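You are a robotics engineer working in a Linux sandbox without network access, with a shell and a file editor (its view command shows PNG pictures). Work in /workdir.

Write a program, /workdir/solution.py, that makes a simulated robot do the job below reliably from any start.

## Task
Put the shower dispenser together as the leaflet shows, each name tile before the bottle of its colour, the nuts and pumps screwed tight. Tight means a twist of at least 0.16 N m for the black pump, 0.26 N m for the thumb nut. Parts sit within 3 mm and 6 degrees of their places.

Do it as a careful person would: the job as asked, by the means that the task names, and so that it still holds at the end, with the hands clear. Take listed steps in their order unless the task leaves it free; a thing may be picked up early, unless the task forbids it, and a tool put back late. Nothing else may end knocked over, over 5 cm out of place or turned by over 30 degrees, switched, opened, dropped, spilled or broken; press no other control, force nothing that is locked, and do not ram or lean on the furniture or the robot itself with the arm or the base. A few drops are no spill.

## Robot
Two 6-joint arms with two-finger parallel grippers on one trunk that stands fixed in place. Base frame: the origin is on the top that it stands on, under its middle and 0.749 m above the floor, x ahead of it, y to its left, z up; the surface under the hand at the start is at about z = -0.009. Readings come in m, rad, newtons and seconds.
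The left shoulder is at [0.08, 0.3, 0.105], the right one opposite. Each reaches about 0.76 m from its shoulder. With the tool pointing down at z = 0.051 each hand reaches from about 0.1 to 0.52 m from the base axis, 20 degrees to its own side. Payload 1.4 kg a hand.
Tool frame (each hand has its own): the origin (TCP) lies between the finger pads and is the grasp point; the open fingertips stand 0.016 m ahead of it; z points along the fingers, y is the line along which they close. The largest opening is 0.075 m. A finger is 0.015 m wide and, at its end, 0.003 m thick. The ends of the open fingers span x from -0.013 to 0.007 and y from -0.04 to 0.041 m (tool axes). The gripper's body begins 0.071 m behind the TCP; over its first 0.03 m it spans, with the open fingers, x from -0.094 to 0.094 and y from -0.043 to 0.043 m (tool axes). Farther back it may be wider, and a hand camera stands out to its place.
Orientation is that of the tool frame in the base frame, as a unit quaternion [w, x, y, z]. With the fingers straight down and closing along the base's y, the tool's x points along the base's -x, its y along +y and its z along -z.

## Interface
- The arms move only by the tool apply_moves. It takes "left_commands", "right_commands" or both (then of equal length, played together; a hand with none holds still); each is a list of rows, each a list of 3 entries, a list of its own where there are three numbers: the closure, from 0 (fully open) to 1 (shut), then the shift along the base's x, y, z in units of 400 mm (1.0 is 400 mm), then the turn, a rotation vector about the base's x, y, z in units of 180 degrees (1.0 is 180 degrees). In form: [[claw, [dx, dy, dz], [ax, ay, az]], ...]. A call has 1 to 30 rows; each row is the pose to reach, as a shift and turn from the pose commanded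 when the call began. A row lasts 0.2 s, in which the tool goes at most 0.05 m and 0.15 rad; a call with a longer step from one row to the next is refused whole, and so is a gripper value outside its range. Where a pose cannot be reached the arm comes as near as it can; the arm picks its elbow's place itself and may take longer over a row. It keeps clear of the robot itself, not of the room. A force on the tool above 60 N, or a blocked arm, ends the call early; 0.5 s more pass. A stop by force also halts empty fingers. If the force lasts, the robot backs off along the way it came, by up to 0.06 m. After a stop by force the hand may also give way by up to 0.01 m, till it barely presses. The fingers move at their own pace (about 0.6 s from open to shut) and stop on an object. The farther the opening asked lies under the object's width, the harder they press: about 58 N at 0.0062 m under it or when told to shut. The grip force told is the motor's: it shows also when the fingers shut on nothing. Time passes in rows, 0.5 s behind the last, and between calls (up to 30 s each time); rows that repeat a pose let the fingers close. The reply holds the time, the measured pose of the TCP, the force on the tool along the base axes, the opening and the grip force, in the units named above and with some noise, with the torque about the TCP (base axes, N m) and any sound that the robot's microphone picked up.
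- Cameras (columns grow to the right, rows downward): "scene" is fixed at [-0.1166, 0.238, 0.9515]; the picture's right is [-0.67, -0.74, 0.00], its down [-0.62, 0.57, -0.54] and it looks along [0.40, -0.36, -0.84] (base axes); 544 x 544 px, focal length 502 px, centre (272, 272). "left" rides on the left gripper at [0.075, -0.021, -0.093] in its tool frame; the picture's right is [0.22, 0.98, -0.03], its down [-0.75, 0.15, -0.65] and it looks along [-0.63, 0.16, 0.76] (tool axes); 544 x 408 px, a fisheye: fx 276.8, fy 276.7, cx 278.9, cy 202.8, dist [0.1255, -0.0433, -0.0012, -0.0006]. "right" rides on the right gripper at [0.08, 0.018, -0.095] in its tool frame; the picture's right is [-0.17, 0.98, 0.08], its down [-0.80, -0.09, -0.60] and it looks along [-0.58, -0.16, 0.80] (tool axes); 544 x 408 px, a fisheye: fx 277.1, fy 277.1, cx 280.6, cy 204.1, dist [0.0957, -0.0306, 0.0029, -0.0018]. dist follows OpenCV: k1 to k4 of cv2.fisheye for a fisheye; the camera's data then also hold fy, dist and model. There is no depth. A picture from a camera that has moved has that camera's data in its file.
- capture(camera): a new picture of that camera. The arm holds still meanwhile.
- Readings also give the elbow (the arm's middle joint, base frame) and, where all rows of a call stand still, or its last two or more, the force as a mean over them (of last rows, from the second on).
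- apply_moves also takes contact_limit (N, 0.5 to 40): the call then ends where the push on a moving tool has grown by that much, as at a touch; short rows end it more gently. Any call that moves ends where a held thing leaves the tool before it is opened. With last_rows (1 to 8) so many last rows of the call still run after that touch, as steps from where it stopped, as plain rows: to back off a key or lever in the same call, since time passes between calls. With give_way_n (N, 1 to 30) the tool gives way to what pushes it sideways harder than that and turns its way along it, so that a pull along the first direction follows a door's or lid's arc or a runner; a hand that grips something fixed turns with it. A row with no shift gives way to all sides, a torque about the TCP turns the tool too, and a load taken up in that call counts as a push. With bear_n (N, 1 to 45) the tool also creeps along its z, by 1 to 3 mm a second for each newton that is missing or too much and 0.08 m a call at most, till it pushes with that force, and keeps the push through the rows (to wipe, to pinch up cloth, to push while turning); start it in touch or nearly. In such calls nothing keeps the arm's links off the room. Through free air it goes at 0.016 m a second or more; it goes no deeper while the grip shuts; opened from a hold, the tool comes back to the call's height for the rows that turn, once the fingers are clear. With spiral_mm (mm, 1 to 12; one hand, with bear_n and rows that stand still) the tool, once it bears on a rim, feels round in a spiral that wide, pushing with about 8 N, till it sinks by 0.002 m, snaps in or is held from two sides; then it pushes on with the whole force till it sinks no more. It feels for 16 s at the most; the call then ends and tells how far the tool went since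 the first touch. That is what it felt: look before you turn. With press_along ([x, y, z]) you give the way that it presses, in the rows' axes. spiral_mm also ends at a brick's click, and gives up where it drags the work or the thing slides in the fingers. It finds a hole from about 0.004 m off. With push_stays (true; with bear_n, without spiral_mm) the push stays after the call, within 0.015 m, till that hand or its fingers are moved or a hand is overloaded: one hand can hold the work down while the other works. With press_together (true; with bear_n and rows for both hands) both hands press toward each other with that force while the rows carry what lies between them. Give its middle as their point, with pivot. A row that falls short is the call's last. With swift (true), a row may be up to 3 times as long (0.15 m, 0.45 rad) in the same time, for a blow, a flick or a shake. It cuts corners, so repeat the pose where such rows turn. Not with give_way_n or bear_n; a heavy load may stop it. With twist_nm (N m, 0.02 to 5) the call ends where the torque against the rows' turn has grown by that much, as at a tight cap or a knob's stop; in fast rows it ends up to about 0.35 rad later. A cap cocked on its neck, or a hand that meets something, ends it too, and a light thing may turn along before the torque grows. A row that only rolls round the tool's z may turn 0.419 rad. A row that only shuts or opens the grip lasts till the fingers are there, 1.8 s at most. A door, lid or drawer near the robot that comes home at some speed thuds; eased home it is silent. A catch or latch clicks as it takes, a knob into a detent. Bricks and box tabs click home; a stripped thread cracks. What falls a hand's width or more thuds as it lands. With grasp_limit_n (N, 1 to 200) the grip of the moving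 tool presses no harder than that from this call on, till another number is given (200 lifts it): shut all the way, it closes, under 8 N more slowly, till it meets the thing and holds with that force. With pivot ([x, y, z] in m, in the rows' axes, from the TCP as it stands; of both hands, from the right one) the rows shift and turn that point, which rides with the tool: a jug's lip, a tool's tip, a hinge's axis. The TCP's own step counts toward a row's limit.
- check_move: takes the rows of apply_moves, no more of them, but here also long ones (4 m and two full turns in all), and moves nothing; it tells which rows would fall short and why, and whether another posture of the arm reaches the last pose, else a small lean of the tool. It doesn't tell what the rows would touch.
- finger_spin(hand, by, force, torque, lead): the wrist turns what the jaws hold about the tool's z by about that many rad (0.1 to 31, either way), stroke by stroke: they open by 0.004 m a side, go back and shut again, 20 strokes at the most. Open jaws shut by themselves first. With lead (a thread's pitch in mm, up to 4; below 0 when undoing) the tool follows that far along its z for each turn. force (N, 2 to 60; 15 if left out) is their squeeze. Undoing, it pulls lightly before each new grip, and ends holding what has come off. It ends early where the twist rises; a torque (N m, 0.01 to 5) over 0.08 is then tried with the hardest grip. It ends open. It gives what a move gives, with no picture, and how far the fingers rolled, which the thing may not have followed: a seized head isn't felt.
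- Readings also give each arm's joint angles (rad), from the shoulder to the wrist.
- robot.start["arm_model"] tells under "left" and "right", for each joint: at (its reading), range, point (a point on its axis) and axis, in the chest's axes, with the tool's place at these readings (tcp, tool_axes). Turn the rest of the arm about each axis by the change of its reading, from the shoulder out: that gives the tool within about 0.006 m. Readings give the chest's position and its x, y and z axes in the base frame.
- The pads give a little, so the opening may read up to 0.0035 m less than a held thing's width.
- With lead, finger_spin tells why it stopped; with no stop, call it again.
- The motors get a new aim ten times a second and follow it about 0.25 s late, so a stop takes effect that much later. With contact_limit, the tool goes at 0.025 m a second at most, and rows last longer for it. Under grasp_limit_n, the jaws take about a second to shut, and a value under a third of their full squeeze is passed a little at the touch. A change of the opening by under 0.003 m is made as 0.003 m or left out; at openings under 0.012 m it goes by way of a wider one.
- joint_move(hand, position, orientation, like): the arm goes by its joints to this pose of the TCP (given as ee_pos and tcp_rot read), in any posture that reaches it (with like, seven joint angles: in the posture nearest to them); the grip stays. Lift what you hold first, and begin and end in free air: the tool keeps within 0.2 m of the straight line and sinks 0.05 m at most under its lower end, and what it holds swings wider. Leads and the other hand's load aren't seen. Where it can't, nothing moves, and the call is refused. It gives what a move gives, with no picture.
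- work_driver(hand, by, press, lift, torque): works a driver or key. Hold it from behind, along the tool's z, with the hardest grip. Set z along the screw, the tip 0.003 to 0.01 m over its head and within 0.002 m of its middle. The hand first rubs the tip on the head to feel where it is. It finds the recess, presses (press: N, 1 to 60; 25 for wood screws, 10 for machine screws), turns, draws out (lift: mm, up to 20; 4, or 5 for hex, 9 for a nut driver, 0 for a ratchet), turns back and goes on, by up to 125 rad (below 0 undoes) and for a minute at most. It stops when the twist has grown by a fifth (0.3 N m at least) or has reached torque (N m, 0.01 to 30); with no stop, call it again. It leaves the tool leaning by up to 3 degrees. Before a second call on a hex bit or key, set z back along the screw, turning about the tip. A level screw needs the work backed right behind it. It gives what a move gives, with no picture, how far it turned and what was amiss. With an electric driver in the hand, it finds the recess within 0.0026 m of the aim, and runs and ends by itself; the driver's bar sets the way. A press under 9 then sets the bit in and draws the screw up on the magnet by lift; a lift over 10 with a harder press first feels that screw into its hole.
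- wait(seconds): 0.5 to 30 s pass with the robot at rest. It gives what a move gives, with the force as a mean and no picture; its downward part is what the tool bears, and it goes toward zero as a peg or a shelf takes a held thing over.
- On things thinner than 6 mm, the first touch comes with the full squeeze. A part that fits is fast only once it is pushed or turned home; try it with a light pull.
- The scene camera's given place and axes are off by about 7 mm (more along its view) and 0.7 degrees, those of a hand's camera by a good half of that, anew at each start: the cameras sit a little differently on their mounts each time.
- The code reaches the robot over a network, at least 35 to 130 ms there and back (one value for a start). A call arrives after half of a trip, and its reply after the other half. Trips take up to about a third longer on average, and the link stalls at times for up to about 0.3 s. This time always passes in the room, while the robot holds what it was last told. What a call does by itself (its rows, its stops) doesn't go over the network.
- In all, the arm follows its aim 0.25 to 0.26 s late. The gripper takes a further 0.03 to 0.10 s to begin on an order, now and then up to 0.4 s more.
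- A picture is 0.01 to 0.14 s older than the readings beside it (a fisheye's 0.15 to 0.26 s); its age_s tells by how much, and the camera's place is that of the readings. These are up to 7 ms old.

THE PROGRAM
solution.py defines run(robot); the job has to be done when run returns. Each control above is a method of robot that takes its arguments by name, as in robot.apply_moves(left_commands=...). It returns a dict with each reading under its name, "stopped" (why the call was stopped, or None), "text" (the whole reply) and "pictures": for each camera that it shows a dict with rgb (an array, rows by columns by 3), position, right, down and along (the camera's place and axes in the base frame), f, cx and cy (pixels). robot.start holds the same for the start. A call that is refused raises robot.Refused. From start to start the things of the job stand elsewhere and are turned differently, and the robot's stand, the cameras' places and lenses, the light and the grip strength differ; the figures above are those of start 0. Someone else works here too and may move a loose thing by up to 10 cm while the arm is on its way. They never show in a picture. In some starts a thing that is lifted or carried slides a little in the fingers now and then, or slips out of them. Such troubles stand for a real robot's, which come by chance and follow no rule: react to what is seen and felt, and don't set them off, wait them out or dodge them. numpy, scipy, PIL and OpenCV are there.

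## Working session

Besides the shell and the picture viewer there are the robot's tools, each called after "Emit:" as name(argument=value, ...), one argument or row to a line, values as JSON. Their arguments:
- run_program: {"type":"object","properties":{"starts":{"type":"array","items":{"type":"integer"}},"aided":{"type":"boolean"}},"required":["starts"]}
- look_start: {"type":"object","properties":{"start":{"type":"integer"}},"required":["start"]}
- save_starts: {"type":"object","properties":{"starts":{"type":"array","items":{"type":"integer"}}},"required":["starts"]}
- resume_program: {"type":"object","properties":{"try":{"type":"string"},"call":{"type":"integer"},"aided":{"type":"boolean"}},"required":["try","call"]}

Start 0 reads:
clock: 0.0
left_ee_pos: [0.3972, 0.2928, 0.1149]
left_tcp_rot: [-0.002, -0.004, 1.0, -0.009]
left_contact_force: [0.0, 0.2, 0.3]
left_ft_torque: [-0.01, -0.02, 0.01]
left_gripper_width: 0.0751
left_finger_force: 0.1
left_joint angles: [0.01, 0.431, 0.0, 1.342, 1.374, 1.553, 0.019]
left_elbow: [0.1899, 0.299, 0.3452]
right_ee_pos: [0.4008, -0.2921, 0.1216]
right_tcp_rot: [-0.003, 0.004, 1.0, 0.01]
right_contact_force: [-0.1, 0.2, 0.2]
right_ft_torque: [0.0, -0.03, -0.01]
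right_gripper_width: 0.0751
right_finger_force: 0.3
right_joint angles: [0.01, 0.449, 0.0, 1.288, 1.41, 1.552, 0.019]
right_elbow: [0.194, -0.2981, 0.3429]
chest position: [-0.0001, -0.0, 0.1052]
chest axes: [[1.0, 0.0, 0.0], [0.0, 1.0, 0.0], [0.0, 0.0, 1.0]]
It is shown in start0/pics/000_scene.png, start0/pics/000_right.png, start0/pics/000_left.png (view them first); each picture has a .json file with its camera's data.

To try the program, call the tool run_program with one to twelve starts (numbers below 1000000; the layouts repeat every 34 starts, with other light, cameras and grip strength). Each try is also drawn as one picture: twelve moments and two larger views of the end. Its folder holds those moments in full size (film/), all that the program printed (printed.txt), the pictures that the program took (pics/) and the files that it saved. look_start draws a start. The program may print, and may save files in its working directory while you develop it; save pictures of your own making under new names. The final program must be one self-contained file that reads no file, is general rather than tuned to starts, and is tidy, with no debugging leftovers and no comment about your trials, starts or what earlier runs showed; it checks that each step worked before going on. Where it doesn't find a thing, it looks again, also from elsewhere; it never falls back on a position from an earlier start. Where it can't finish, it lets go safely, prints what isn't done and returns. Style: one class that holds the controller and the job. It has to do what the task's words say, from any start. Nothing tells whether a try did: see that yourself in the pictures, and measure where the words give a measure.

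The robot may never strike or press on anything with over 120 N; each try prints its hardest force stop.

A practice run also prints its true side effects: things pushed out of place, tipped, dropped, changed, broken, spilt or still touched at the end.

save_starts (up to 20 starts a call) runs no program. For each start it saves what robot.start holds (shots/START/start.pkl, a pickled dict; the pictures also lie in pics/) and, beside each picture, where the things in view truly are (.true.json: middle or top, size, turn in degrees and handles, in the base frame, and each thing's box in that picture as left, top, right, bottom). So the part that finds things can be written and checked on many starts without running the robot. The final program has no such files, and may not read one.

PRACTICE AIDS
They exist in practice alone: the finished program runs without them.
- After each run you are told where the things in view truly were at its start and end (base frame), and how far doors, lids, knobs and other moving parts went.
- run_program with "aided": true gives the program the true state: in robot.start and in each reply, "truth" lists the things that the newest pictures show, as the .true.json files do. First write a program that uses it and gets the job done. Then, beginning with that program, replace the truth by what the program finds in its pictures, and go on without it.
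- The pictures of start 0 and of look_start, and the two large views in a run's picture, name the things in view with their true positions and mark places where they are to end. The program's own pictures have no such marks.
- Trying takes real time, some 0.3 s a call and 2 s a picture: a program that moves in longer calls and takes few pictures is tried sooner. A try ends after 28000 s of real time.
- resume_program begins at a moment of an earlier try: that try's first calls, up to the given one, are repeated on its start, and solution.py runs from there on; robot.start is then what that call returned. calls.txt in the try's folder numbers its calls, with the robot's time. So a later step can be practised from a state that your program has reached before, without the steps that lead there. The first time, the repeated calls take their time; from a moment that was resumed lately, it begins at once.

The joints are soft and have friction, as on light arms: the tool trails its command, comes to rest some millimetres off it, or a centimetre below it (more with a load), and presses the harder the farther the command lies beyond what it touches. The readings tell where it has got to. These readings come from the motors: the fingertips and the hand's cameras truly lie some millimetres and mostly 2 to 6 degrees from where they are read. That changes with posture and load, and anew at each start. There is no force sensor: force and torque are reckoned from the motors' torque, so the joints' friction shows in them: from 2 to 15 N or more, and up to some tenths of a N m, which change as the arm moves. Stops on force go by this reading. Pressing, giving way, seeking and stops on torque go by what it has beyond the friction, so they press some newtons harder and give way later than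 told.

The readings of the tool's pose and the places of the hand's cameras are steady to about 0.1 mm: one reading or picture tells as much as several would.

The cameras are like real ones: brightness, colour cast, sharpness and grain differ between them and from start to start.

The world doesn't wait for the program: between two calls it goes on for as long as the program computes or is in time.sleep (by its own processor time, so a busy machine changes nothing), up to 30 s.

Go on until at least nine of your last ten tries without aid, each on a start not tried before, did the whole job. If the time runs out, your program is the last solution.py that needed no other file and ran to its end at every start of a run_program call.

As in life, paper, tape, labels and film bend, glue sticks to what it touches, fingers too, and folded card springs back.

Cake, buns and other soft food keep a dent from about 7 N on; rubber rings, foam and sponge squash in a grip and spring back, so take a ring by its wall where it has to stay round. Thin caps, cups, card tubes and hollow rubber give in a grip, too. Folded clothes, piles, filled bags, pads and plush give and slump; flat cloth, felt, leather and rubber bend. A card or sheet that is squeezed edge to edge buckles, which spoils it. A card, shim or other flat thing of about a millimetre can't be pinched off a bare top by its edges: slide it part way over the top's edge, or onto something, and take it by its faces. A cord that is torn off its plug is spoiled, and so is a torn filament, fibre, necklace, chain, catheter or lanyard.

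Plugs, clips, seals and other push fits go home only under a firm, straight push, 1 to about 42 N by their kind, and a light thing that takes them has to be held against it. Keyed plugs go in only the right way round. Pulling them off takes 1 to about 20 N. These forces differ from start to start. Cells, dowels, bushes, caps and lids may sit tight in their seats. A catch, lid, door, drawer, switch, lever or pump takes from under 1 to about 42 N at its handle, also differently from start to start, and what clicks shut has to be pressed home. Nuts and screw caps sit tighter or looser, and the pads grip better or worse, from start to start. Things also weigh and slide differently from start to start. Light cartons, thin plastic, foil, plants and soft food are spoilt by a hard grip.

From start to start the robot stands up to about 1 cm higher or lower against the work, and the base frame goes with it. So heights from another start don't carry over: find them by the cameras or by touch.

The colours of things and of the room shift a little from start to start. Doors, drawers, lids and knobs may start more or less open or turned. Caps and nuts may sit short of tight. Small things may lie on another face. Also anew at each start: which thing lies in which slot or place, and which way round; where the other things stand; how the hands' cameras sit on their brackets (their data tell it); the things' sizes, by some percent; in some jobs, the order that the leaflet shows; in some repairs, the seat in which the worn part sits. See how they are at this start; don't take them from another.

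```bash
cd /workdir && ls -laR . | head -50 && cat start0/pics/*.json; nproc; free -g
```

```text
.:
total 16
drwxr-xr-x  4 agent agent 4096 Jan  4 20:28 .
drwxr-xr-x 22 root  root  4096 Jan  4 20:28 ..
drwxr-xr-x  2 agent agent 4096 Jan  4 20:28 pics
drwxr-xr-x  3 agent agent 4096 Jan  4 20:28 start0

./pics:
total 8
drwxr-xr-x 2 agent agent 4096 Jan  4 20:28 .
drwxr-xr-x 4 agent agent 4096 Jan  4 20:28 ..

./start0:
total 12
drwxr-xr-x 3 agent agent 4096 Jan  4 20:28 .
drwxr-xr-x 4 agent agent 4096 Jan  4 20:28 ..
drwxr-xr-x 2 agent agent 4096 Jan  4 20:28 pics

./start0/pics:
total 1016
drwxr-xr-x 2 agent agent   4096 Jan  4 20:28 .
drwxr-xr-x 3 agent agent   4096 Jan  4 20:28 ..
-rw-r--r-- 1 agent agent    272 Jan  1  1970 000_left.json
-rw-r--r-- 1 agent agent 275789 Jan  1  1970 000_left.png
-rw-r--r-- 1 agent agent    278 Jan  1  1970 000_right.json
-rw-r--r-- 1 agent agent 289832 Jan  1  1970 000_right.png
-rw-r--r-- 1 agent agent    198 Jan  1  1970 000_scene.json
-rw-r--r-- 1 agent agent 446940 Jan  1  1970 000_scene.png
{"position": [0.324, 0.2729, 0.2088], "right": [-0.2265, 0.9739, 0.0147], "down": [0.747, 0.164, 0.6442], "along": [0.625, 0.1569, -0.7647], "f": 276.8, "cx": 278.9, "cy": 202.8, "fy": 276.7, "dist": [0.1255, -0.0433, -0.0012, -0.0006], "model": "fisheye", "age_s": 0.226}{"position": [0.3199, -0.2742, 0.2169], "right": [0.1767, 0.9824, -0.0603], "down": [0.7986, -0.1072, 0.5923], "along": [0.5754, -0.1529, -0.8034], "f": 277.1, "cx": 280.6, "cy": 204.1, "fy": 277.1, "dist": [0.0957, -0.0306, 0.0029, -0.0018], "model": "fisheye", "age_s": 0.262}{"position": [-0.1166, 0.238, 0.9515], "right": [-0.6737, -0.739, 0.0], "down": [-0.6224, 0.5673, -0.5392], "along": [0.3985, -0.3632, -0.8422], "f": 501.8, "cx": 272.0, "cy": 272.0, "age_s": 0.043}2
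               total        used        free      shared  buff/cache   available
Mem:               3           0           3           0           0           3
Swap:              0           0           0
```

View /workdir/start0/pics/000_scene.png

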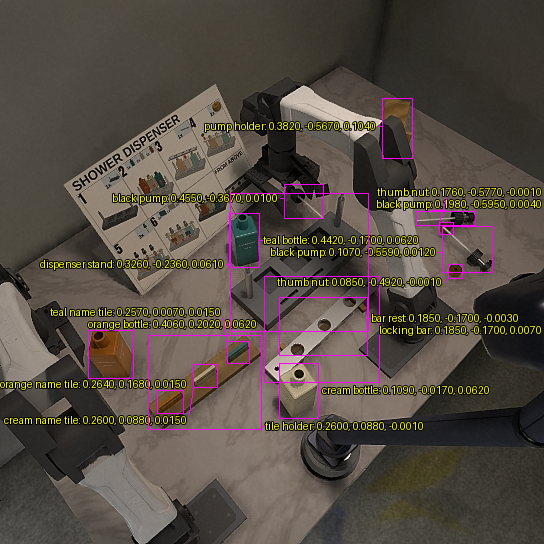

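View /workdir/start0/pics/000_right.png

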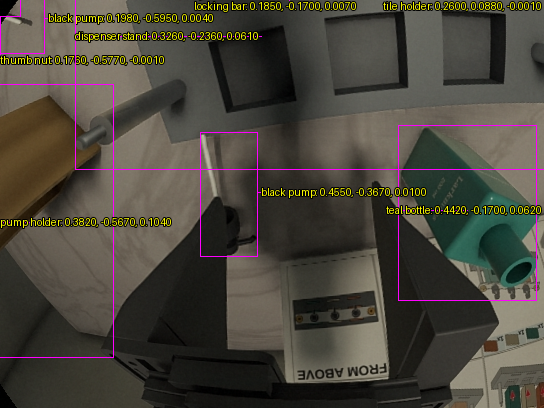

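View /workdir/start0/pics/000_left.png

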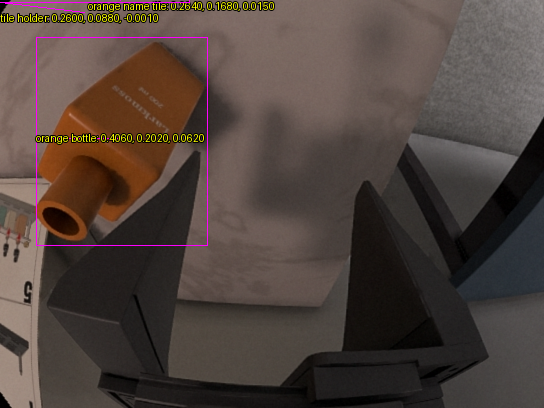

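Emit:
save_starts(
  starts=[0,1,2,3,4,5,6,7,8,9,10,11,12,13,14,15,16,17,18,19],
)

```text
shots/0: start.pkl, pics/000_scene.true.json, pics/000_right.true.json, pics/000_left.true.json
shots/1: start.pkl, pics/000_scene.true.json, pics/000_right.true.json, pics/000_left.true.json
shots/2: start.pkl, pics/000_scene.true.json, pics/000_right.true.json, pics/000_left.true.json
shots/3: start.pkl, pics/000_scene.true.json, pics/000_right.true.json, pics/000_left.true.json
shots/4: start.pkl, pics/000_scene.true.json, pics/000_right.true.json, pics/000_left.true.json
shots/5: start.pkl, pics/000_scene.true.json, pics/000_right.true.json, pics/000_left.true.json
shots/6: start.pkl, pics/000_scene.true.json, pics/000_right.true.json, pics/000_left.true.json
start 7: the simulator could not run this start; take another
shots/8: start.pkl, pics/000_scene.true.json, pics/000_right.true.json, pics/000_left.true.json
shots/9: start.pkl, pics/000_scene.true.json, pics/000_right.true.json, pics/000_left.true.json
shots/10: start.pkl, pics/000_scene.true.json, pics/000_right.true.json, pics/000_left.true.json
shots/11: start.pkl, pics/000_scene.true.json, pics/000_right.true.json, pics/000_left.true.json
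shots/12: start.pkl, pics/000_scene.true.json, pics/000_right.true.json, pics/000_left.true.json
shots/13: start.pkl, pics/000_scene.true.json, pics/000_right.true.json, pics/000_left.true.json
shots/14: start.pkl, pics/000_scene.true.json, pics/000_right.true.json, pics/000_left.true.json
shots/15: start.pkl, pics/000_scene.true.json, pics/000_right.true.json, pics/000_left.true.json
shots/16: start.pkl, pics/000_scene.true.json, pics/000_right.true.json, pics/000_left.true.json
shots/17: start.pkl, pics/000_scene.true.json, pics/000_right.true.json, pics/000_left.true.json
shots/18: start.pkl, pics/000_scene.true.json, pics/000_right.true.json, pics/000_left.true.json
shots/19: start.pkl, pics/000_scene.true.json, pics/000_right.true.json, pics/000_left.true.json
```

```bash
cd /workdir && ls -R shots/0; cat shots/0/pics/000_scene.true.json; echo; python3 -c "
import pickle,pprint
s=pickle.load(open('shots/0/start.pkl','rb'))
for k,v in s.items():
    if k!='pictures': print(k,':',v)
for k,v in s['pictures'].items(): print(k,{a:(b if a!='rgb' else b.shape) for a,b in v.items()})
"; python3 -V; pip list 2>/dev/null; which gcc g++ clang
```

```text
shots/0:
pics
start.pkl

shots/0/pics:
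000_left.json
000_left.png
000_left.true.json
000_right.json
000_right.png
000_right.true.json
000_scene.json
000_scene.png
000_scene.true.json
{"time_s": 0.0, "things": [{"name": "orange bottle", "centre": [0.406, 0.202, 0.062], "size": [0.052, 0.052, 0.142], "yaw": 49.0, "tilt": 0, "foot_top_z": [-0.009, 0.133], "box": [88, 330, 133, 378]}, {"name": "orange name tile", "centre": [0.264, 0.168, 0.015], "size": [0.05, 0.006, 0.037], "yaw": -93.0, "tilt": 0, "foot_top_z": [-0.003, 0.034], "box": [157, 390, 183, 413]}, {"name": "cream bottle", "centre": [0.109, -0.017, 0.062], "size": [0.052, 0.052, 0.142], "yaw": -9.0, "tilt": 0, "foot_top_z": [-0.009, 0.133], "box": [279, 363, 318, 418]}, {"name": "cream name tile", "centre": [0.26, 0.088, 0.015], "size": [0.05, 0.006, 0.037], "yaw": -93.0, "tilt": 0, "foot_top_z": [-0.003, 0.034], "box": [193, 364, 217, 387]}, {"name": "teal bottle", "centre": [0.442, -0.17, 0.062], "size": [0.052, 0.052, 0.142], "yaw": -24.0, "tilt": 0, "foot_top_z": [-0.009, 0.133], "box": [229, 213, 259, 267]}, {"name": "teal name tile", "centre": [0.257, 0.007, 0.015], "size": [0.05, 0.006, 0.037], "yaw": 87.0, "tilt": 0, "foot_top_z": [-0.003, 0.034], "box": [227, 341, 249, 363]}, {"name": "locking bar", "centre": [0.185, -0.17, 0.007], "size": [0.313, 0.041, 0.006], "yaw": 92.0, "tilt": 0, "foot_top_z": [0.004, 0.01], "box": [264, 276, 379, 382]}, {"name": "black pump", "centre": [0.107, -0.559, 0.012], "size": [0.033, 0.049, 0.141], "yaw": -120.0, "tilt": 101, "foot_top_z": [-0.024, 0.049], "box": [442, 226, 492, 272]}, {"name": "black pump", "centre": [0.198, -0.595, 0.004], "size": [0.033, 0.049, 0.141], "yaw": -37.0, "tilt": 90, "foot_top_z": [-0.022, 0.03], "box": [416, 211, 475, 225]}, {"name": "black pump", "centre": [0.455, -0.367, 0.01],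 "size": [0.033, 0.049, 0.141], "yaw": 59.0, "tilt": 99, "foot_top_z": [-0.024, 0.045], "box": [284, 184, 323, 218]}, {"name": "thumb nut", "centre": [0.085, -0.492, -0.001], "size": [0.029, 0.028, 0.016], "yaw": 129.0, "tilt": 0, "foot_top_z": [-0.009, 0.007], "box": [448, 264, 462, 278]}, {"name": "thumb nut", "centre": [0.176, -0.577, -0.001], "size": [0.029, 0.028, 0.016], "yaw": -165.0, "tilt": 0, "foot_top_z": [-0.009, 0.007], "box": [439, 222, 453, 234]}, {"name": "dispenser stand", "centre": [0.326, -0.236, 0.061], "size": [0.324, 0.119, 0.14], "yaw": -88.0, "tilt": 0, "foot_top_z": [-0.009, 0.131], "box": [230, 193, 368, 331]}, {"name": "tile holder", "centre": [0.26, 0.088, -0.001], "size": [0.237, 0.054, 0.017], "yaw": -93.0, "tilt": 0, "foot_top_z": [-0.009, 0.008], "box": [148, 335, 261, 429]}, {"name": "pump holder", "centre": [0.382, -0.567, 0.104], "size": [0.227, 0.086, 0.108], "yaw": -57.0, "tilt": 90, "foot_top_z": [-0.009, 0.217], "box": [382, 98, 412, 158]}, {"name": "bar rest", "centre": [0.185, -0.17, -0.003], "size": [0.206, 0.046, 0.013], "yaw": -95.0, "tilt": 0, "foot_top_z": [-0.009, 0.004], "box": [279, 297, 367, 355]}]}
stopped : None
text : clock: 0.0
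left_ee_pos: [0.3972, 0.2928, 0.1149]
left_tcp_rot: [-0.002, -0.004, 1.0, -0.009]
left_contact_force: [0.0, 0.2, 0.3]
left_ft_torque: [-0.01, -0.02, 0.01]
left_gripper_width: 0.0751
left_finger_force: 0.1
left_joint angles: [0.01, 0.431, 0.0, 1.342, 1.374, 1.553, 0.019]
left_elbow: [0.1899, 0.299, 0.3452]
right_ee_pos: [0.4008, -0.2921, 0.1216]
right_tcp_rot: [-0.003, 0.004, 1.0, 0.01]
right_contact_force: [-0.1, 0.2, 0.2]
right_ft_torque: [0.0, -0.03, -0.01]
right_gripper_width: 0.0751
right_finger_force: 0.3
right_joint angles: [0.01, 0.449, 0.0, 1.288, 1.41, 1.552, 0.019]
right_elbow: [0.194, -0.2981, 0.3429]
chest position: [-0.0001, -0.0, 0.1052]
chest axes: [[1.0, 0.0, 0.0], [0.0, 1.0, 0.0], [0.0, 0.0, 1.0]]
clock : 0.0
left_ee_pos : [0.3972, 0.2928, 0.1149]
left_tcp_rot : [-0.002, -0.004, 1.0, -0.009]
left_contact_force : [0.0, 0.2, 0.3]
left_ft_torque : [-0.01, -0.02, 0.01]
left_gripper_width : 0.0751
left_finger_force : 0.1
left_joint angles : [0.01, 0.431, 0.0, 1.342, 1.374, 1.553, 0.019]
left_elbow : [0.1899, 0.299, 0.3452]
right_ee_pos : [0.4008, -0.2921, 0.1216]
right_tcp_rot : [-0.003, 0.004, 1.0, 0.01]
right_contact_force : [-0.1, 0.2, 0.2]
right_ft_torque : [0.0, -0.03, -0.01]
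right_gripper_width : 0.0751
right_finger_force : 0.3
right_joint angles : [0.01, 0.449, 0.0, 1.288, 1.41, 1.552, 0.019]
right_elbow : [0.194, -0.2981, 0.3429]
chest position : [-0.0001, -0.0, 0.1052]
chest axes : [[1.0, 0.0, 0.0], [0.0, 1.0, 0.0], [0.0, 0.0, 1.0]]
arm_model : {'left': {'at': [0.00995, 0.43022, 0.0, 1.34129, 1.37323, 1.55282, 0.01868], 'range': [[-2.58309, 3.01942], [-1.53589, 2.05949], [0.0, 0.0], [0.03491, 3.05433], [-1.53589, 1.53589], [0.03491, 3.10669], [-2.05949, 2.05949]], 'point': [[0.06, 0.3, -0.0409], [0.08, 0.2998, 0.0], [0.08, 0.2998, 0.0], [0.1901, 0.2987, 0.24], [0.4421, 0.2962, 0.2499], [0.4814, 0.2958, 0.1758], [0.4418, 0.2956, 0.1406]], 'axis': [[0.0, 0.0, -1.0], [0.01, 1.0, 0.0], [0.0, 0.0, 0.0], [0.01, 1.0, 0.0], [0.01, 1.0, 0.0], [0.9999, -0.01, -0.0032], [0.0034, 0.0179, 0.9998]], 'slides': [False, False, False, False, False, False, False], 'tcp': [0.3973, 0.2928, 0.0098], 'tool_axes': [[-1.0, -0.0088, 0.0036], [-0.0088, 0.9998, -0.0178], [-0.0034, -0.0179, -0.9998]]}, 'right': {'at': [0.01117, 0.44803, 0.0, 1.28875, 1.4097, 1.55073, 0.01972], 'range': [[-2.58309, 3.01942], [-1.53589, 2.05949], [0.0, 0.0], [0.03491, 3.05433], [-1.53589, 1.53589], [0.03491, 3.10669], [-2.05949, 2.05949]], 'point': [[0.06, -0.3, -0.0409], [0.08, -0.2998, 0.0], [0.08, -0.2998, 0.0], [0.1943, -0.2985, 0.238], [0.4459, -0.2957, 0.2567], [0.485, -0.2953, 0.1825], [0.4453, -0.295, 0.1474]], 'axis': [[0.0, 0.0, 1.0], [-0.0111, 0.9999, 0.0], [0.0, 0.0, 0.0], [-0.0111, 0.9999, 0.0], [-0.0111, 0.9999, 0.0], [-0.9999, -0.0111, 0.0047], [-0.005, 0.0199, -0.9998]], 'slides': [False, False, False, False, False, False, False], 'tcp': [0.4007, -0.292, 0.0167], 'tool_axes': [[-1.0, 0.0086, 0.0051], [0.0087, 0.9998, 0.0199], [-0.005, 0.0199, -0.9998]]}}
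scene {'position': array([-0.1166,  0.238 ,  0.9515]), 'right': array([-0.6737, -0.739 ,  0.    ]), 'down': array([-0.6224,  0.5673, -0.5392]), 'along': array([ 0.3985, -0.3632, -0.8422]), 'f': 501.8, 'cx': 272.0, 'cy': 272.0, 'age_s': 0.043, 'rgb': (544, 544, 3)}
right {'position': array([ 0.3199, -0.2742,  0.2169]), 'right': array([ 0.1767,  0.9824, -0.0603]), 'down': array([ 0.7986, -0.1072,  0.5923]), 'along': array([ 0.5754, -0.1529, -0.8034]), 'f': 277.1, 'cx': 280.6, 'cy': 204.1, 'fy': 277.1, 'dist': array([ 0.0957, -0.0306,  0.0029, -0.0018]), 'model': 'fisheye', 'age_s': 0.262, 'rgb': (408, 544, 3)}
left {'position': array([0.324 , 0.2729, 0.2088]), 'right': array([-0.2265,  0.9739,  0.0147]), 'down': array([0.747 , 0.164 , 0.6442]), 'along': array([ 0.625 ,  0.1569, -0.7647]), 'f': 276.8, 'cx': 278.9, 'cy': 202.8, 'fy': 276.7, 'dist': array([ 0.1255, -0.0433, -0.0012, -0.0006]), 'model': 'fisheye', 'age_s': 0.226, 'rgb': (408, 544, 3)}
Python 3.13.15which: no gcc in (/usr/local/sbin:/usr/local/bin:/usr/sbin:/usr/bin:/sbin:/bin)
which: no g++ in (/usr/local/sbin:/usr/local/bin:/usr/sbin:/usr/bin:/sbin:/bin)
which: no clang in (/usr/local/sbin:/usr/local/bin:/usr/sbin:/usr/bin:/sbin:/bin)
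```

Emit:
save_starts(
  starts=[20,21,22,23,24,25,26,27,28,29,30,31,32,33,34,35,36,37,38,41],
)

```text
shots/20: start.pkl, pics/000_scene.true.json, pics/000_right.true.json, pics/000_left.true.json
shots/21: start.pkl, pics/000_scene.true.json, pics/000_right.true.json, pics/000_left.true.json
shots/22: start.pkl, pics/000_scene.true.json, pics/000_right.true.json, pics/000_left.true.json
shots/23: start.pkl, pics/000_scene.true.json, pics/000_right.true.json, pics/000_left.true.json
shots/24: start.pkl, pics/000_scene.true.json, pics/000_right.true.json, pics/000_left.true.json
shots/25: start.pkl, pics/000_scene.true.json, pics/000_right.true.json, pics/000_left.true.json
shots/26: start.pkl, pics/000_scene.true.json, pics/000_right.true.json, pics/000_left.true.json
shots/27: start.pkl, pics/000_scene.true.json, pics/000_right.true.json, pics/000_left.true.json
shots/28: start.pkl, pics/000_scene.true.json, pics/000_right.true.json, pics/000_left.true.json
shots/29: start.pkl, pics/000_scene.true.json, pics/000_right.true.json, pics/000_left.true.json
shots/30: start.pkl, pics/000_scene.true.json, pics/000_right.true.json, pics/000_left.true.json
shots/31: start.pkl, pics/000_scene.true.json, pics/000_right.true.json, pics/000_left.true.json
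shots/32: start.pkl, pics/000_scene.true.json, pics/000_right.true.json, pics/000_left.true.json
shots/33: start.pkl, pics/000_scene.true.json, pics/000_right.true.json, pics/000_left.true.json
shots/34: start.pkl, pics/000_scene.true.json, pics/000_right.true.json, pics/000_left.true.json
shots/35: start.pkl, pics/000_scene.true.json, pics/000_right.true.json, pics/000_left.true.json
shots/36: start.pkl, pics/000_scene.true.json, pics/000_right.true.json, pics/000_left.true.json
shots/37: start.pkl, pics/000_scene.true.json, pics/000_right.true.json, pics/000_left.true.json
shots/38: start.pkl, pics/000_scene.true.json, pics/000_right.true.json, pics/000_left.true.json
shots/41: start.pkl, pics/000_scene.true.json, pics/000_right.true.json, pics/000_left.true.json
```

```bash
cd /workdir && mkdir -p v && python3 -c "
import cv2,numpy as np,scipy
print(cv2.__version__,np.__version__,scipy.__version__)
im=cv2.imread('shots/0/pics/000_scene.png')
cv2.imwrite('v/a.png',cv2.resize(im,None,fx=2.5,fy=2.5,interpolation=cv2.INTER_CUBIC))
cv2.imwrite('v/b.png',cv2.resize(im[70:310,50:270],None,fx=5,fy=5,interpolation=cv2.INTER_CUBIC))
"
```

```text
4.12.0 2.3.5 1.16.1
```

View /workdir/v/a.png

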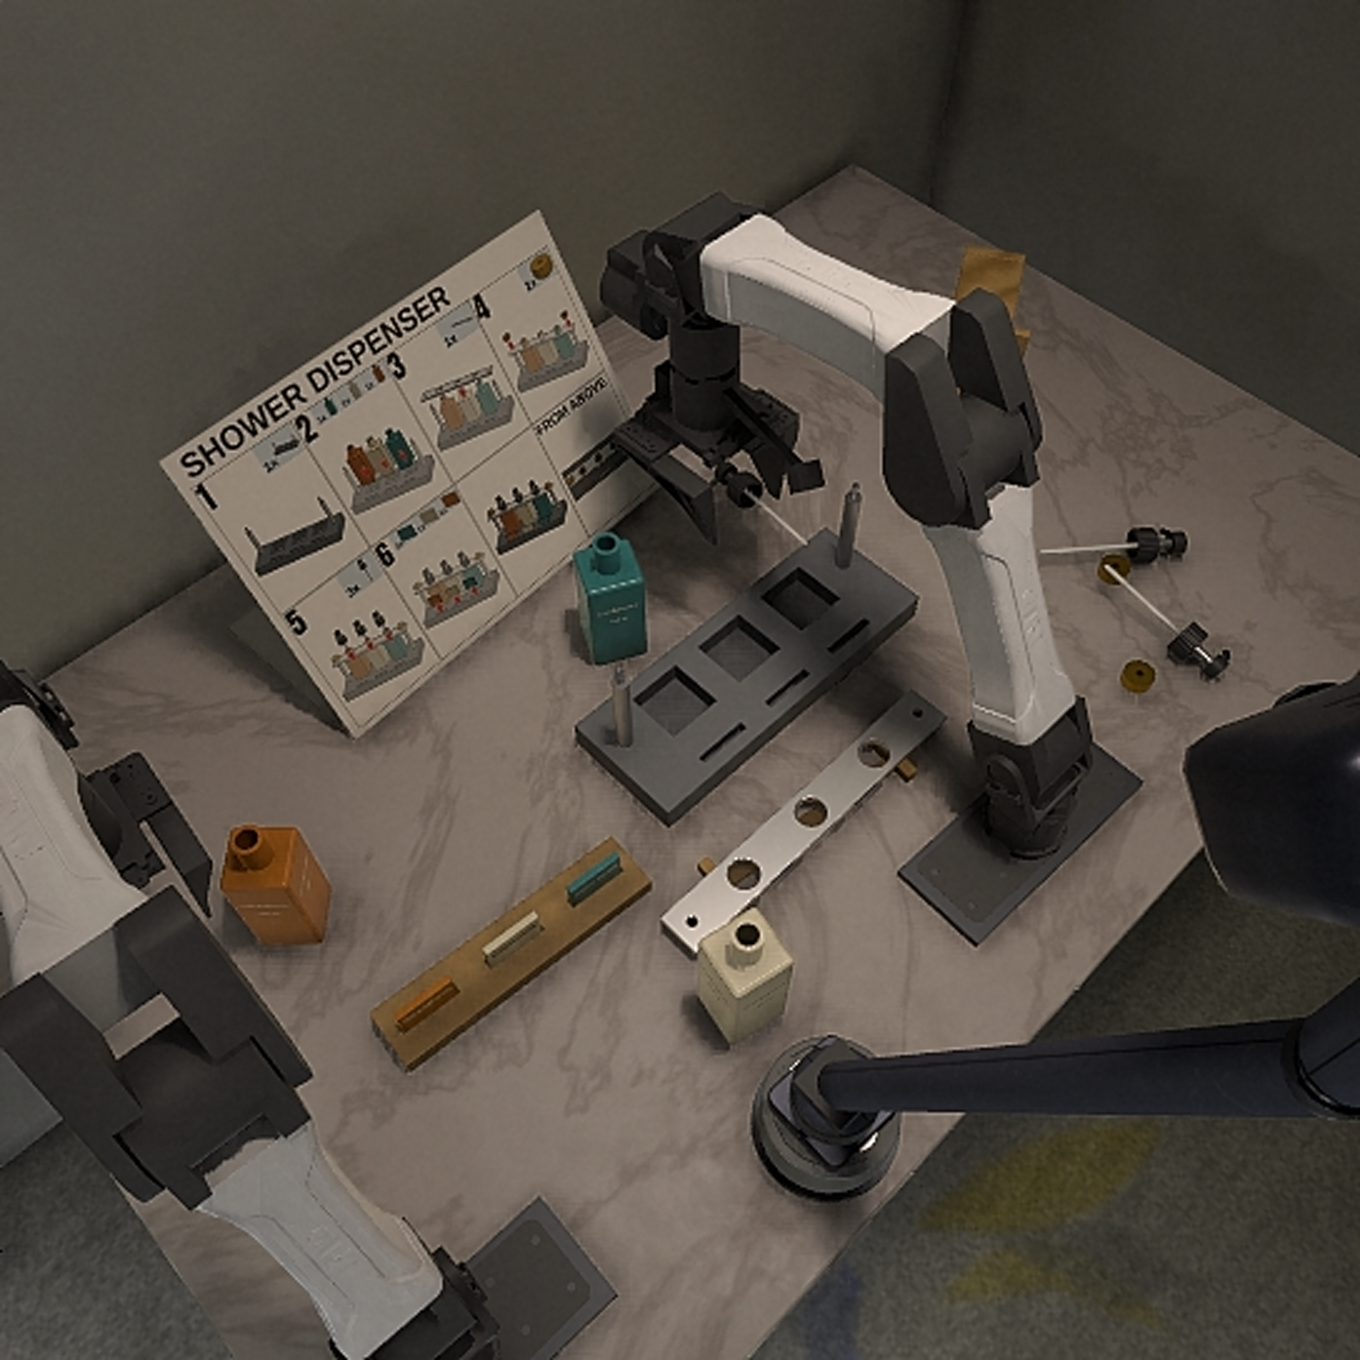

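View /workdir/v/b.png

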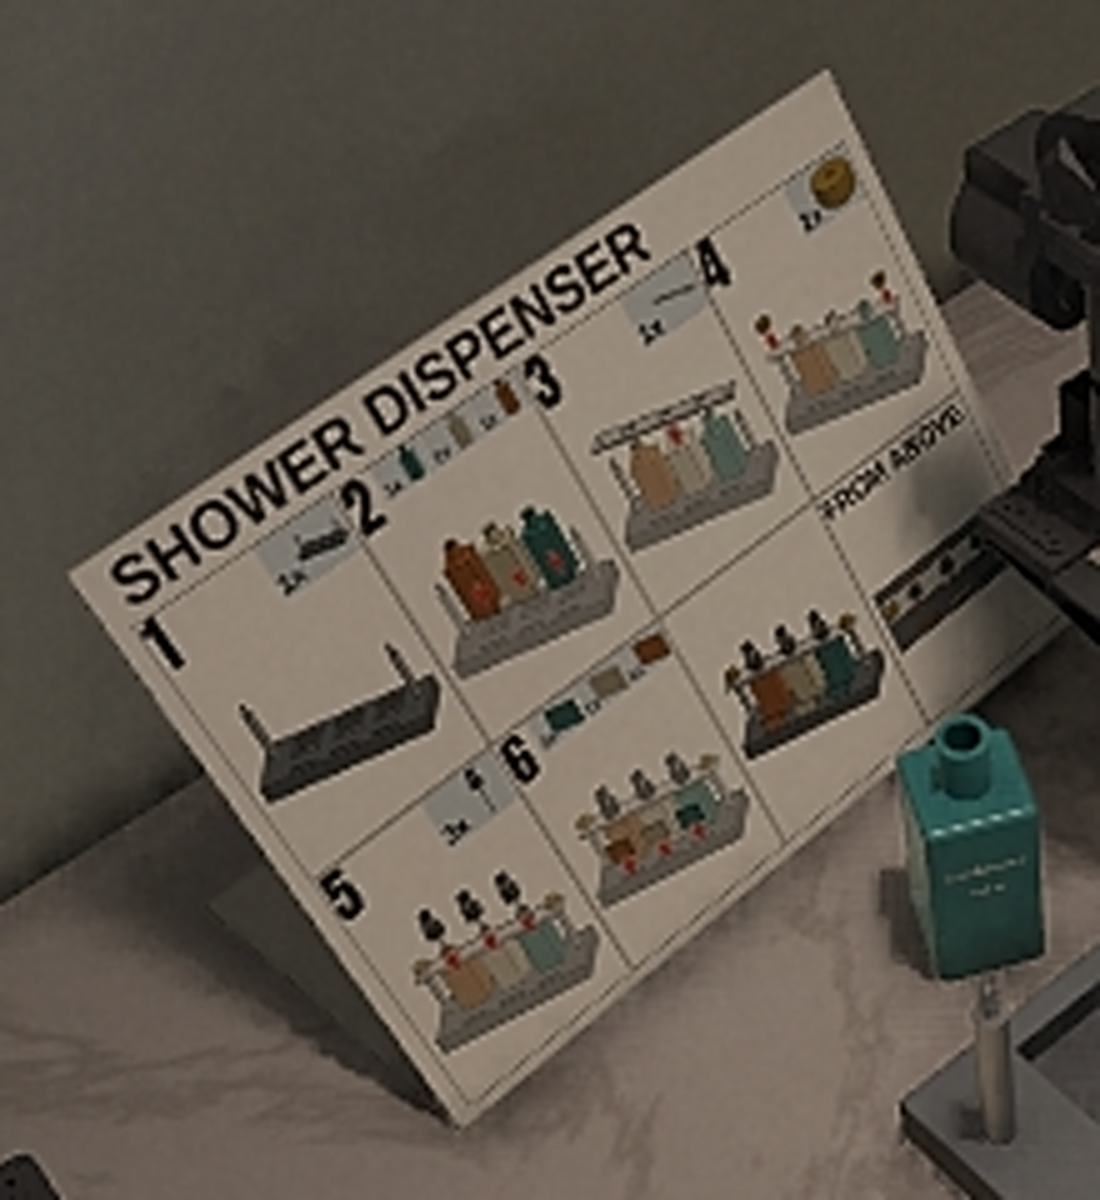

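```bash
cd /workdir && python3 -c "
import cv2,numpy as np,os
ids=sorted(int(x) for x in os.listdir('shots'))
for k in range(0,len(ids),9):
    ims=[]
    for i in ids[k:k+9]:
        im=cv2.imread(f'shots/{i}/pics/000_scene.png');cv2.putText(im,str(i),(10,30),0,1,(0,255,255),2);ims.append(im)
    while len(ims)<9: ims.append(np.zeros_like(im))
    cv2.imwrite(f'v/m{k//9}.jpg',np.vstack([np.hstack(ims[j:j+3]) for j in (0,3,6)]),[1,92])
"
python3 - <<'E'
import json,os
os.chdir('/workdir')
ids=sorted(int(x) for x in os.listdir('shots'))
import collections
D=collections.defaultdict(list)
for i in ids:
    seen=set()
    for c in ('scene','left','right'):
        for t in json.load(open(f'shots/{i}/pics/000_{c}.true.json'))['things']:
            key=(t['name'],tuple(t.get('centre',t.get('top'))))
            if key in seen: continue
            seen.add(key)
            D[t['name']].append((i,t))
import numpy as np
for n,l in D.items():
    c=np.array([t.get('centre',t.get('top')) for i,t in l]); s=np.array([t['size'] for i,t in l])
    print(n,len(l),'c',c.min(0),c.max(0),'s',s.min(0),s.max(0),set(t['tilt'] for i,t in l))
for n in ['dispenser stand']:
    for i,t in D[n]: print(i,t['centre'],t['yaw'],t['size'],t['foot_top_z'])
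E
```

```text
orange bottle 39 c [ 0.103 -0.157  0.054] [0.548 0.574 0.071] s [0.044 0.044 0.122] [0.052 0.052 0.143] {0}
orange name tile 37 c [ 0.144 -0.015  0.013] [0.477 0.611 0.024] s [0.042 0.006 0.031] [0.05  0.006 0.037] {0}
cream bottle 39 c [ 0.05  -0.291  0.054] [0.539 0.734 0.071] s [0.044 0.044 0.122] [0.052 0.052 0.143] {0}
cream name tile 39 c [0.149 0.003 0.013] [0.415 0.669 0.024] s [0.042 0.006 0.031] [0.05  0.006 0.037] {0}
teal bottle 39 c [ 0.087 -0.181  0.054] [0.607 0.661 0.071] s [0.044 0.044 0.122] [0.052 0.052 0.143] {0}
teal name tile 39 c [ 0.138 -0.065  0.013] [0.539 0.655 0.024] s [0.042 0.006 0.031] [0.05  0.006 0.037] {0}
locking bar 39 c [ 0.138 -0.281  0.007] [0.251 0.288 0.018] s [0.268 0.035 0.006] [0.314 0.041 0.006] {0}
black pump 116 c [-0.05  -0.764  0.003] [0.58  0.278 0.024] s [0.029 0.042 0.121] [0.034 0.049 0.142] {96, 97, 99, 101, 104, 90, 92, 93, 95}
thumb nut 76 c [-0.043 -0.638 -0.002] [0.539 0.202 0.008] s [0.025 0.024 0.014] [0.029 0.028 0.016] {0}
dispenser stand 39 c [ 0.268 -0.305  0.053] [0.366 0.295 0.069] s [0.277 0.102 0.12 ] [0.325 0.119 0.141] {0}
tile holder 33 c [ 0.17   0.066 -0.002] [0.477 0.538 0.008] s [0.203 0.046 0.015] [0.238 0.054 0.017] {0}
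pump holder 37 c [ 0.035 -0.615  0.039] [ 0.52  -0.019  0.11 ] s [0.194 0.074 0.092] [0.227 0.087 0.108] {0, 90}
bar rest 26 c [ 0.133 -0.281 -0.003] [0.246 0.287 0.007] s [0.201 0.045 0.013] [0.234 0.052 0.015] {0}
leaflet 25 c [ 0.52  -0.267  0.115] [0.664 0.292 0.14 ] s [0.388 0.178 0.245] [0.453 0.208 0.286] {0}
0 [0.326, -0.236, 0.061] -88.0 [0.324, 0.119, 0.14] [-0.009, 0.131]
1 [0.281, 0.005, 0.057] -96.0 [0.304, 0.111, 0.132] [-0.009, 0.123]
2 [0.306, -0.095, 0.061] -88.0 [0.288, 0.106, 0.125] [-0.002, 0.123]
3 [0.322, -0.088, 0.062] -86.0 [0.315, 0.115, 0.136] [-0.006, 0.13]
4 [0.344, 0.208, 0.058] -95.0 [0.301, 0.11, 0.13] [-0.007, 0.123]
5 [0.268, 0.056, 0.057] -134.0 [0.305, 0.112, 0.132] [-0.009, 0.123]
6 [0.318, 0.081, 0.061] -83.0 [0.302, 0.111, 0.131] [-0.004, 0.127]
8 [0.348, -0.216, 0.063] -87.0 [0.304, 0.111, 0.132] [-0.003, 0.128]
9 [0.365, -0.137, 0.054] -101.0 [0.293, 0.107, 0.127] [-0.009, 0.117]
10 [0.321, 0.238, 0.069] -83.0 [0.325, 0.119, 0.141] [-0.001, 0.14]
11 [0.345, -0.213, 0.06] -84.0 [0.298, 0.109, 0.129] [-0.004, 0.125]
12 [0.3, -0.04, 0.064] -87.0 [0.296, 0.109, 0.128] [0.0, 0.128]
13 [0.33, -0.148, 0.058] -93.0 [0.302, 0.111, 0.131] [-0.008, 0.123]
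14 [0.329, -0.216, 0.055] -88.0 [0.285, 0.105, 0.124] [-0.007, 0.117]
15 [0.366, -0.117, 0.062] -95.0 [0.325, 0.119, 0.141] [-0.009, 0.132]
16 [0.313, 0.189, 0.053] -73.0 [0.283, 0.104, 0.122] [-0.008, 0.114]
17 [0.293, -0.202, 0.059] -96.0 [0.289, 0.106, 0.125] [-0.004, 0.122]
18 [0.316, -0.17, 0.063] -94.0 [0.308, 0.113, 0.134] [-0.003, 0.13]
19 [0.295, 0.295, 0.063] -83.0 [0.324, 0.119, 0.14] [-0.007, 0.133]
20 [0.338, 0.22, 0.057] -103.0 [0.298, 0.109, 0.129] [-0.007, 0.122]
21 [0.3, 0.1, 0.06] -89.0 [0.283, 0.104, 0.123] [-0.001, 0.121]
22 [0.353, -0.215, 0.059] -84.0 [0.277, 0.102, 0.12] [-0.001, 0.12]
23 [0.322, -0.153, 0.061] -92.0 [0.296, 0.109, 0.128] [-0.003, 0.125]
24 [0.349, -0.228, 0.068] -88.0 [0.314, 0.115, 0.136] [0.0, 0.136]
25 [0.316, 0.127, 0.065] -77.0 [0.313, 0.115, 0.135] [-0.003, 0.133]
26 [0.32, -0.305, 0.059] -83.0 [0.283, 0.104, 0.123] [-0.003, 0.12]
27 [0.34, 0.09, 0.06] -90.0 [0.31, 0.114, 0.135] [-0.008, 0.127]
28 [0.328, -0.158, 0.055] -90.0 [0.287, 0.105, 0.124] [-0.007, 0.117]
29 [0.328, 0.006, 0.06] -95.0 [0.318, 0.116, 0.138] [-0.008, 0.129]
30 [0.292, 0.062, 0.058] -78.0 [0.302, 0.111, 0.131] [-0.007, 0.124]
31 [0.332, -0.192, 0.062] -87.0 [0.322, 0.118, 0.139] [-0.007, 0.132]
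32 [0.289, -0.049, 0.059] -86.0 [0.31, 0.114, 0.134] [-0.008, 0.126]
33 [0.327, 0.033, 0.06] -93.0 [0.308, 0.113, 0.134] [-0.007, 0.126]
34 [0.326, -0.236, 0.061] -88.0 [0.324, 0.119, 0.14] [-0.009, 0.131]
35 [0.281, 0.005, 0.057] -96.0 [0.304, 0.111, 0.132] [-0.009, 0.123]
36 [0.306, -0.095, 0.061] -88.0 [0.288, 0.106, 0.125] [-0.002, 0.123]
37 [0.322, -0.088, 0.062] -86.0 [0.315, 0.115, 0.136] [-0.006, 0.13]
38 [0.344, 0.208, 0.058] -95.0 [0.301, 0.11, 0.13] [-0.007, 0.123]
41 [0.353, 0.231, 0.063] -97.0 [0.296, 0.108, 0.128] [-0.001, 0.127]
```

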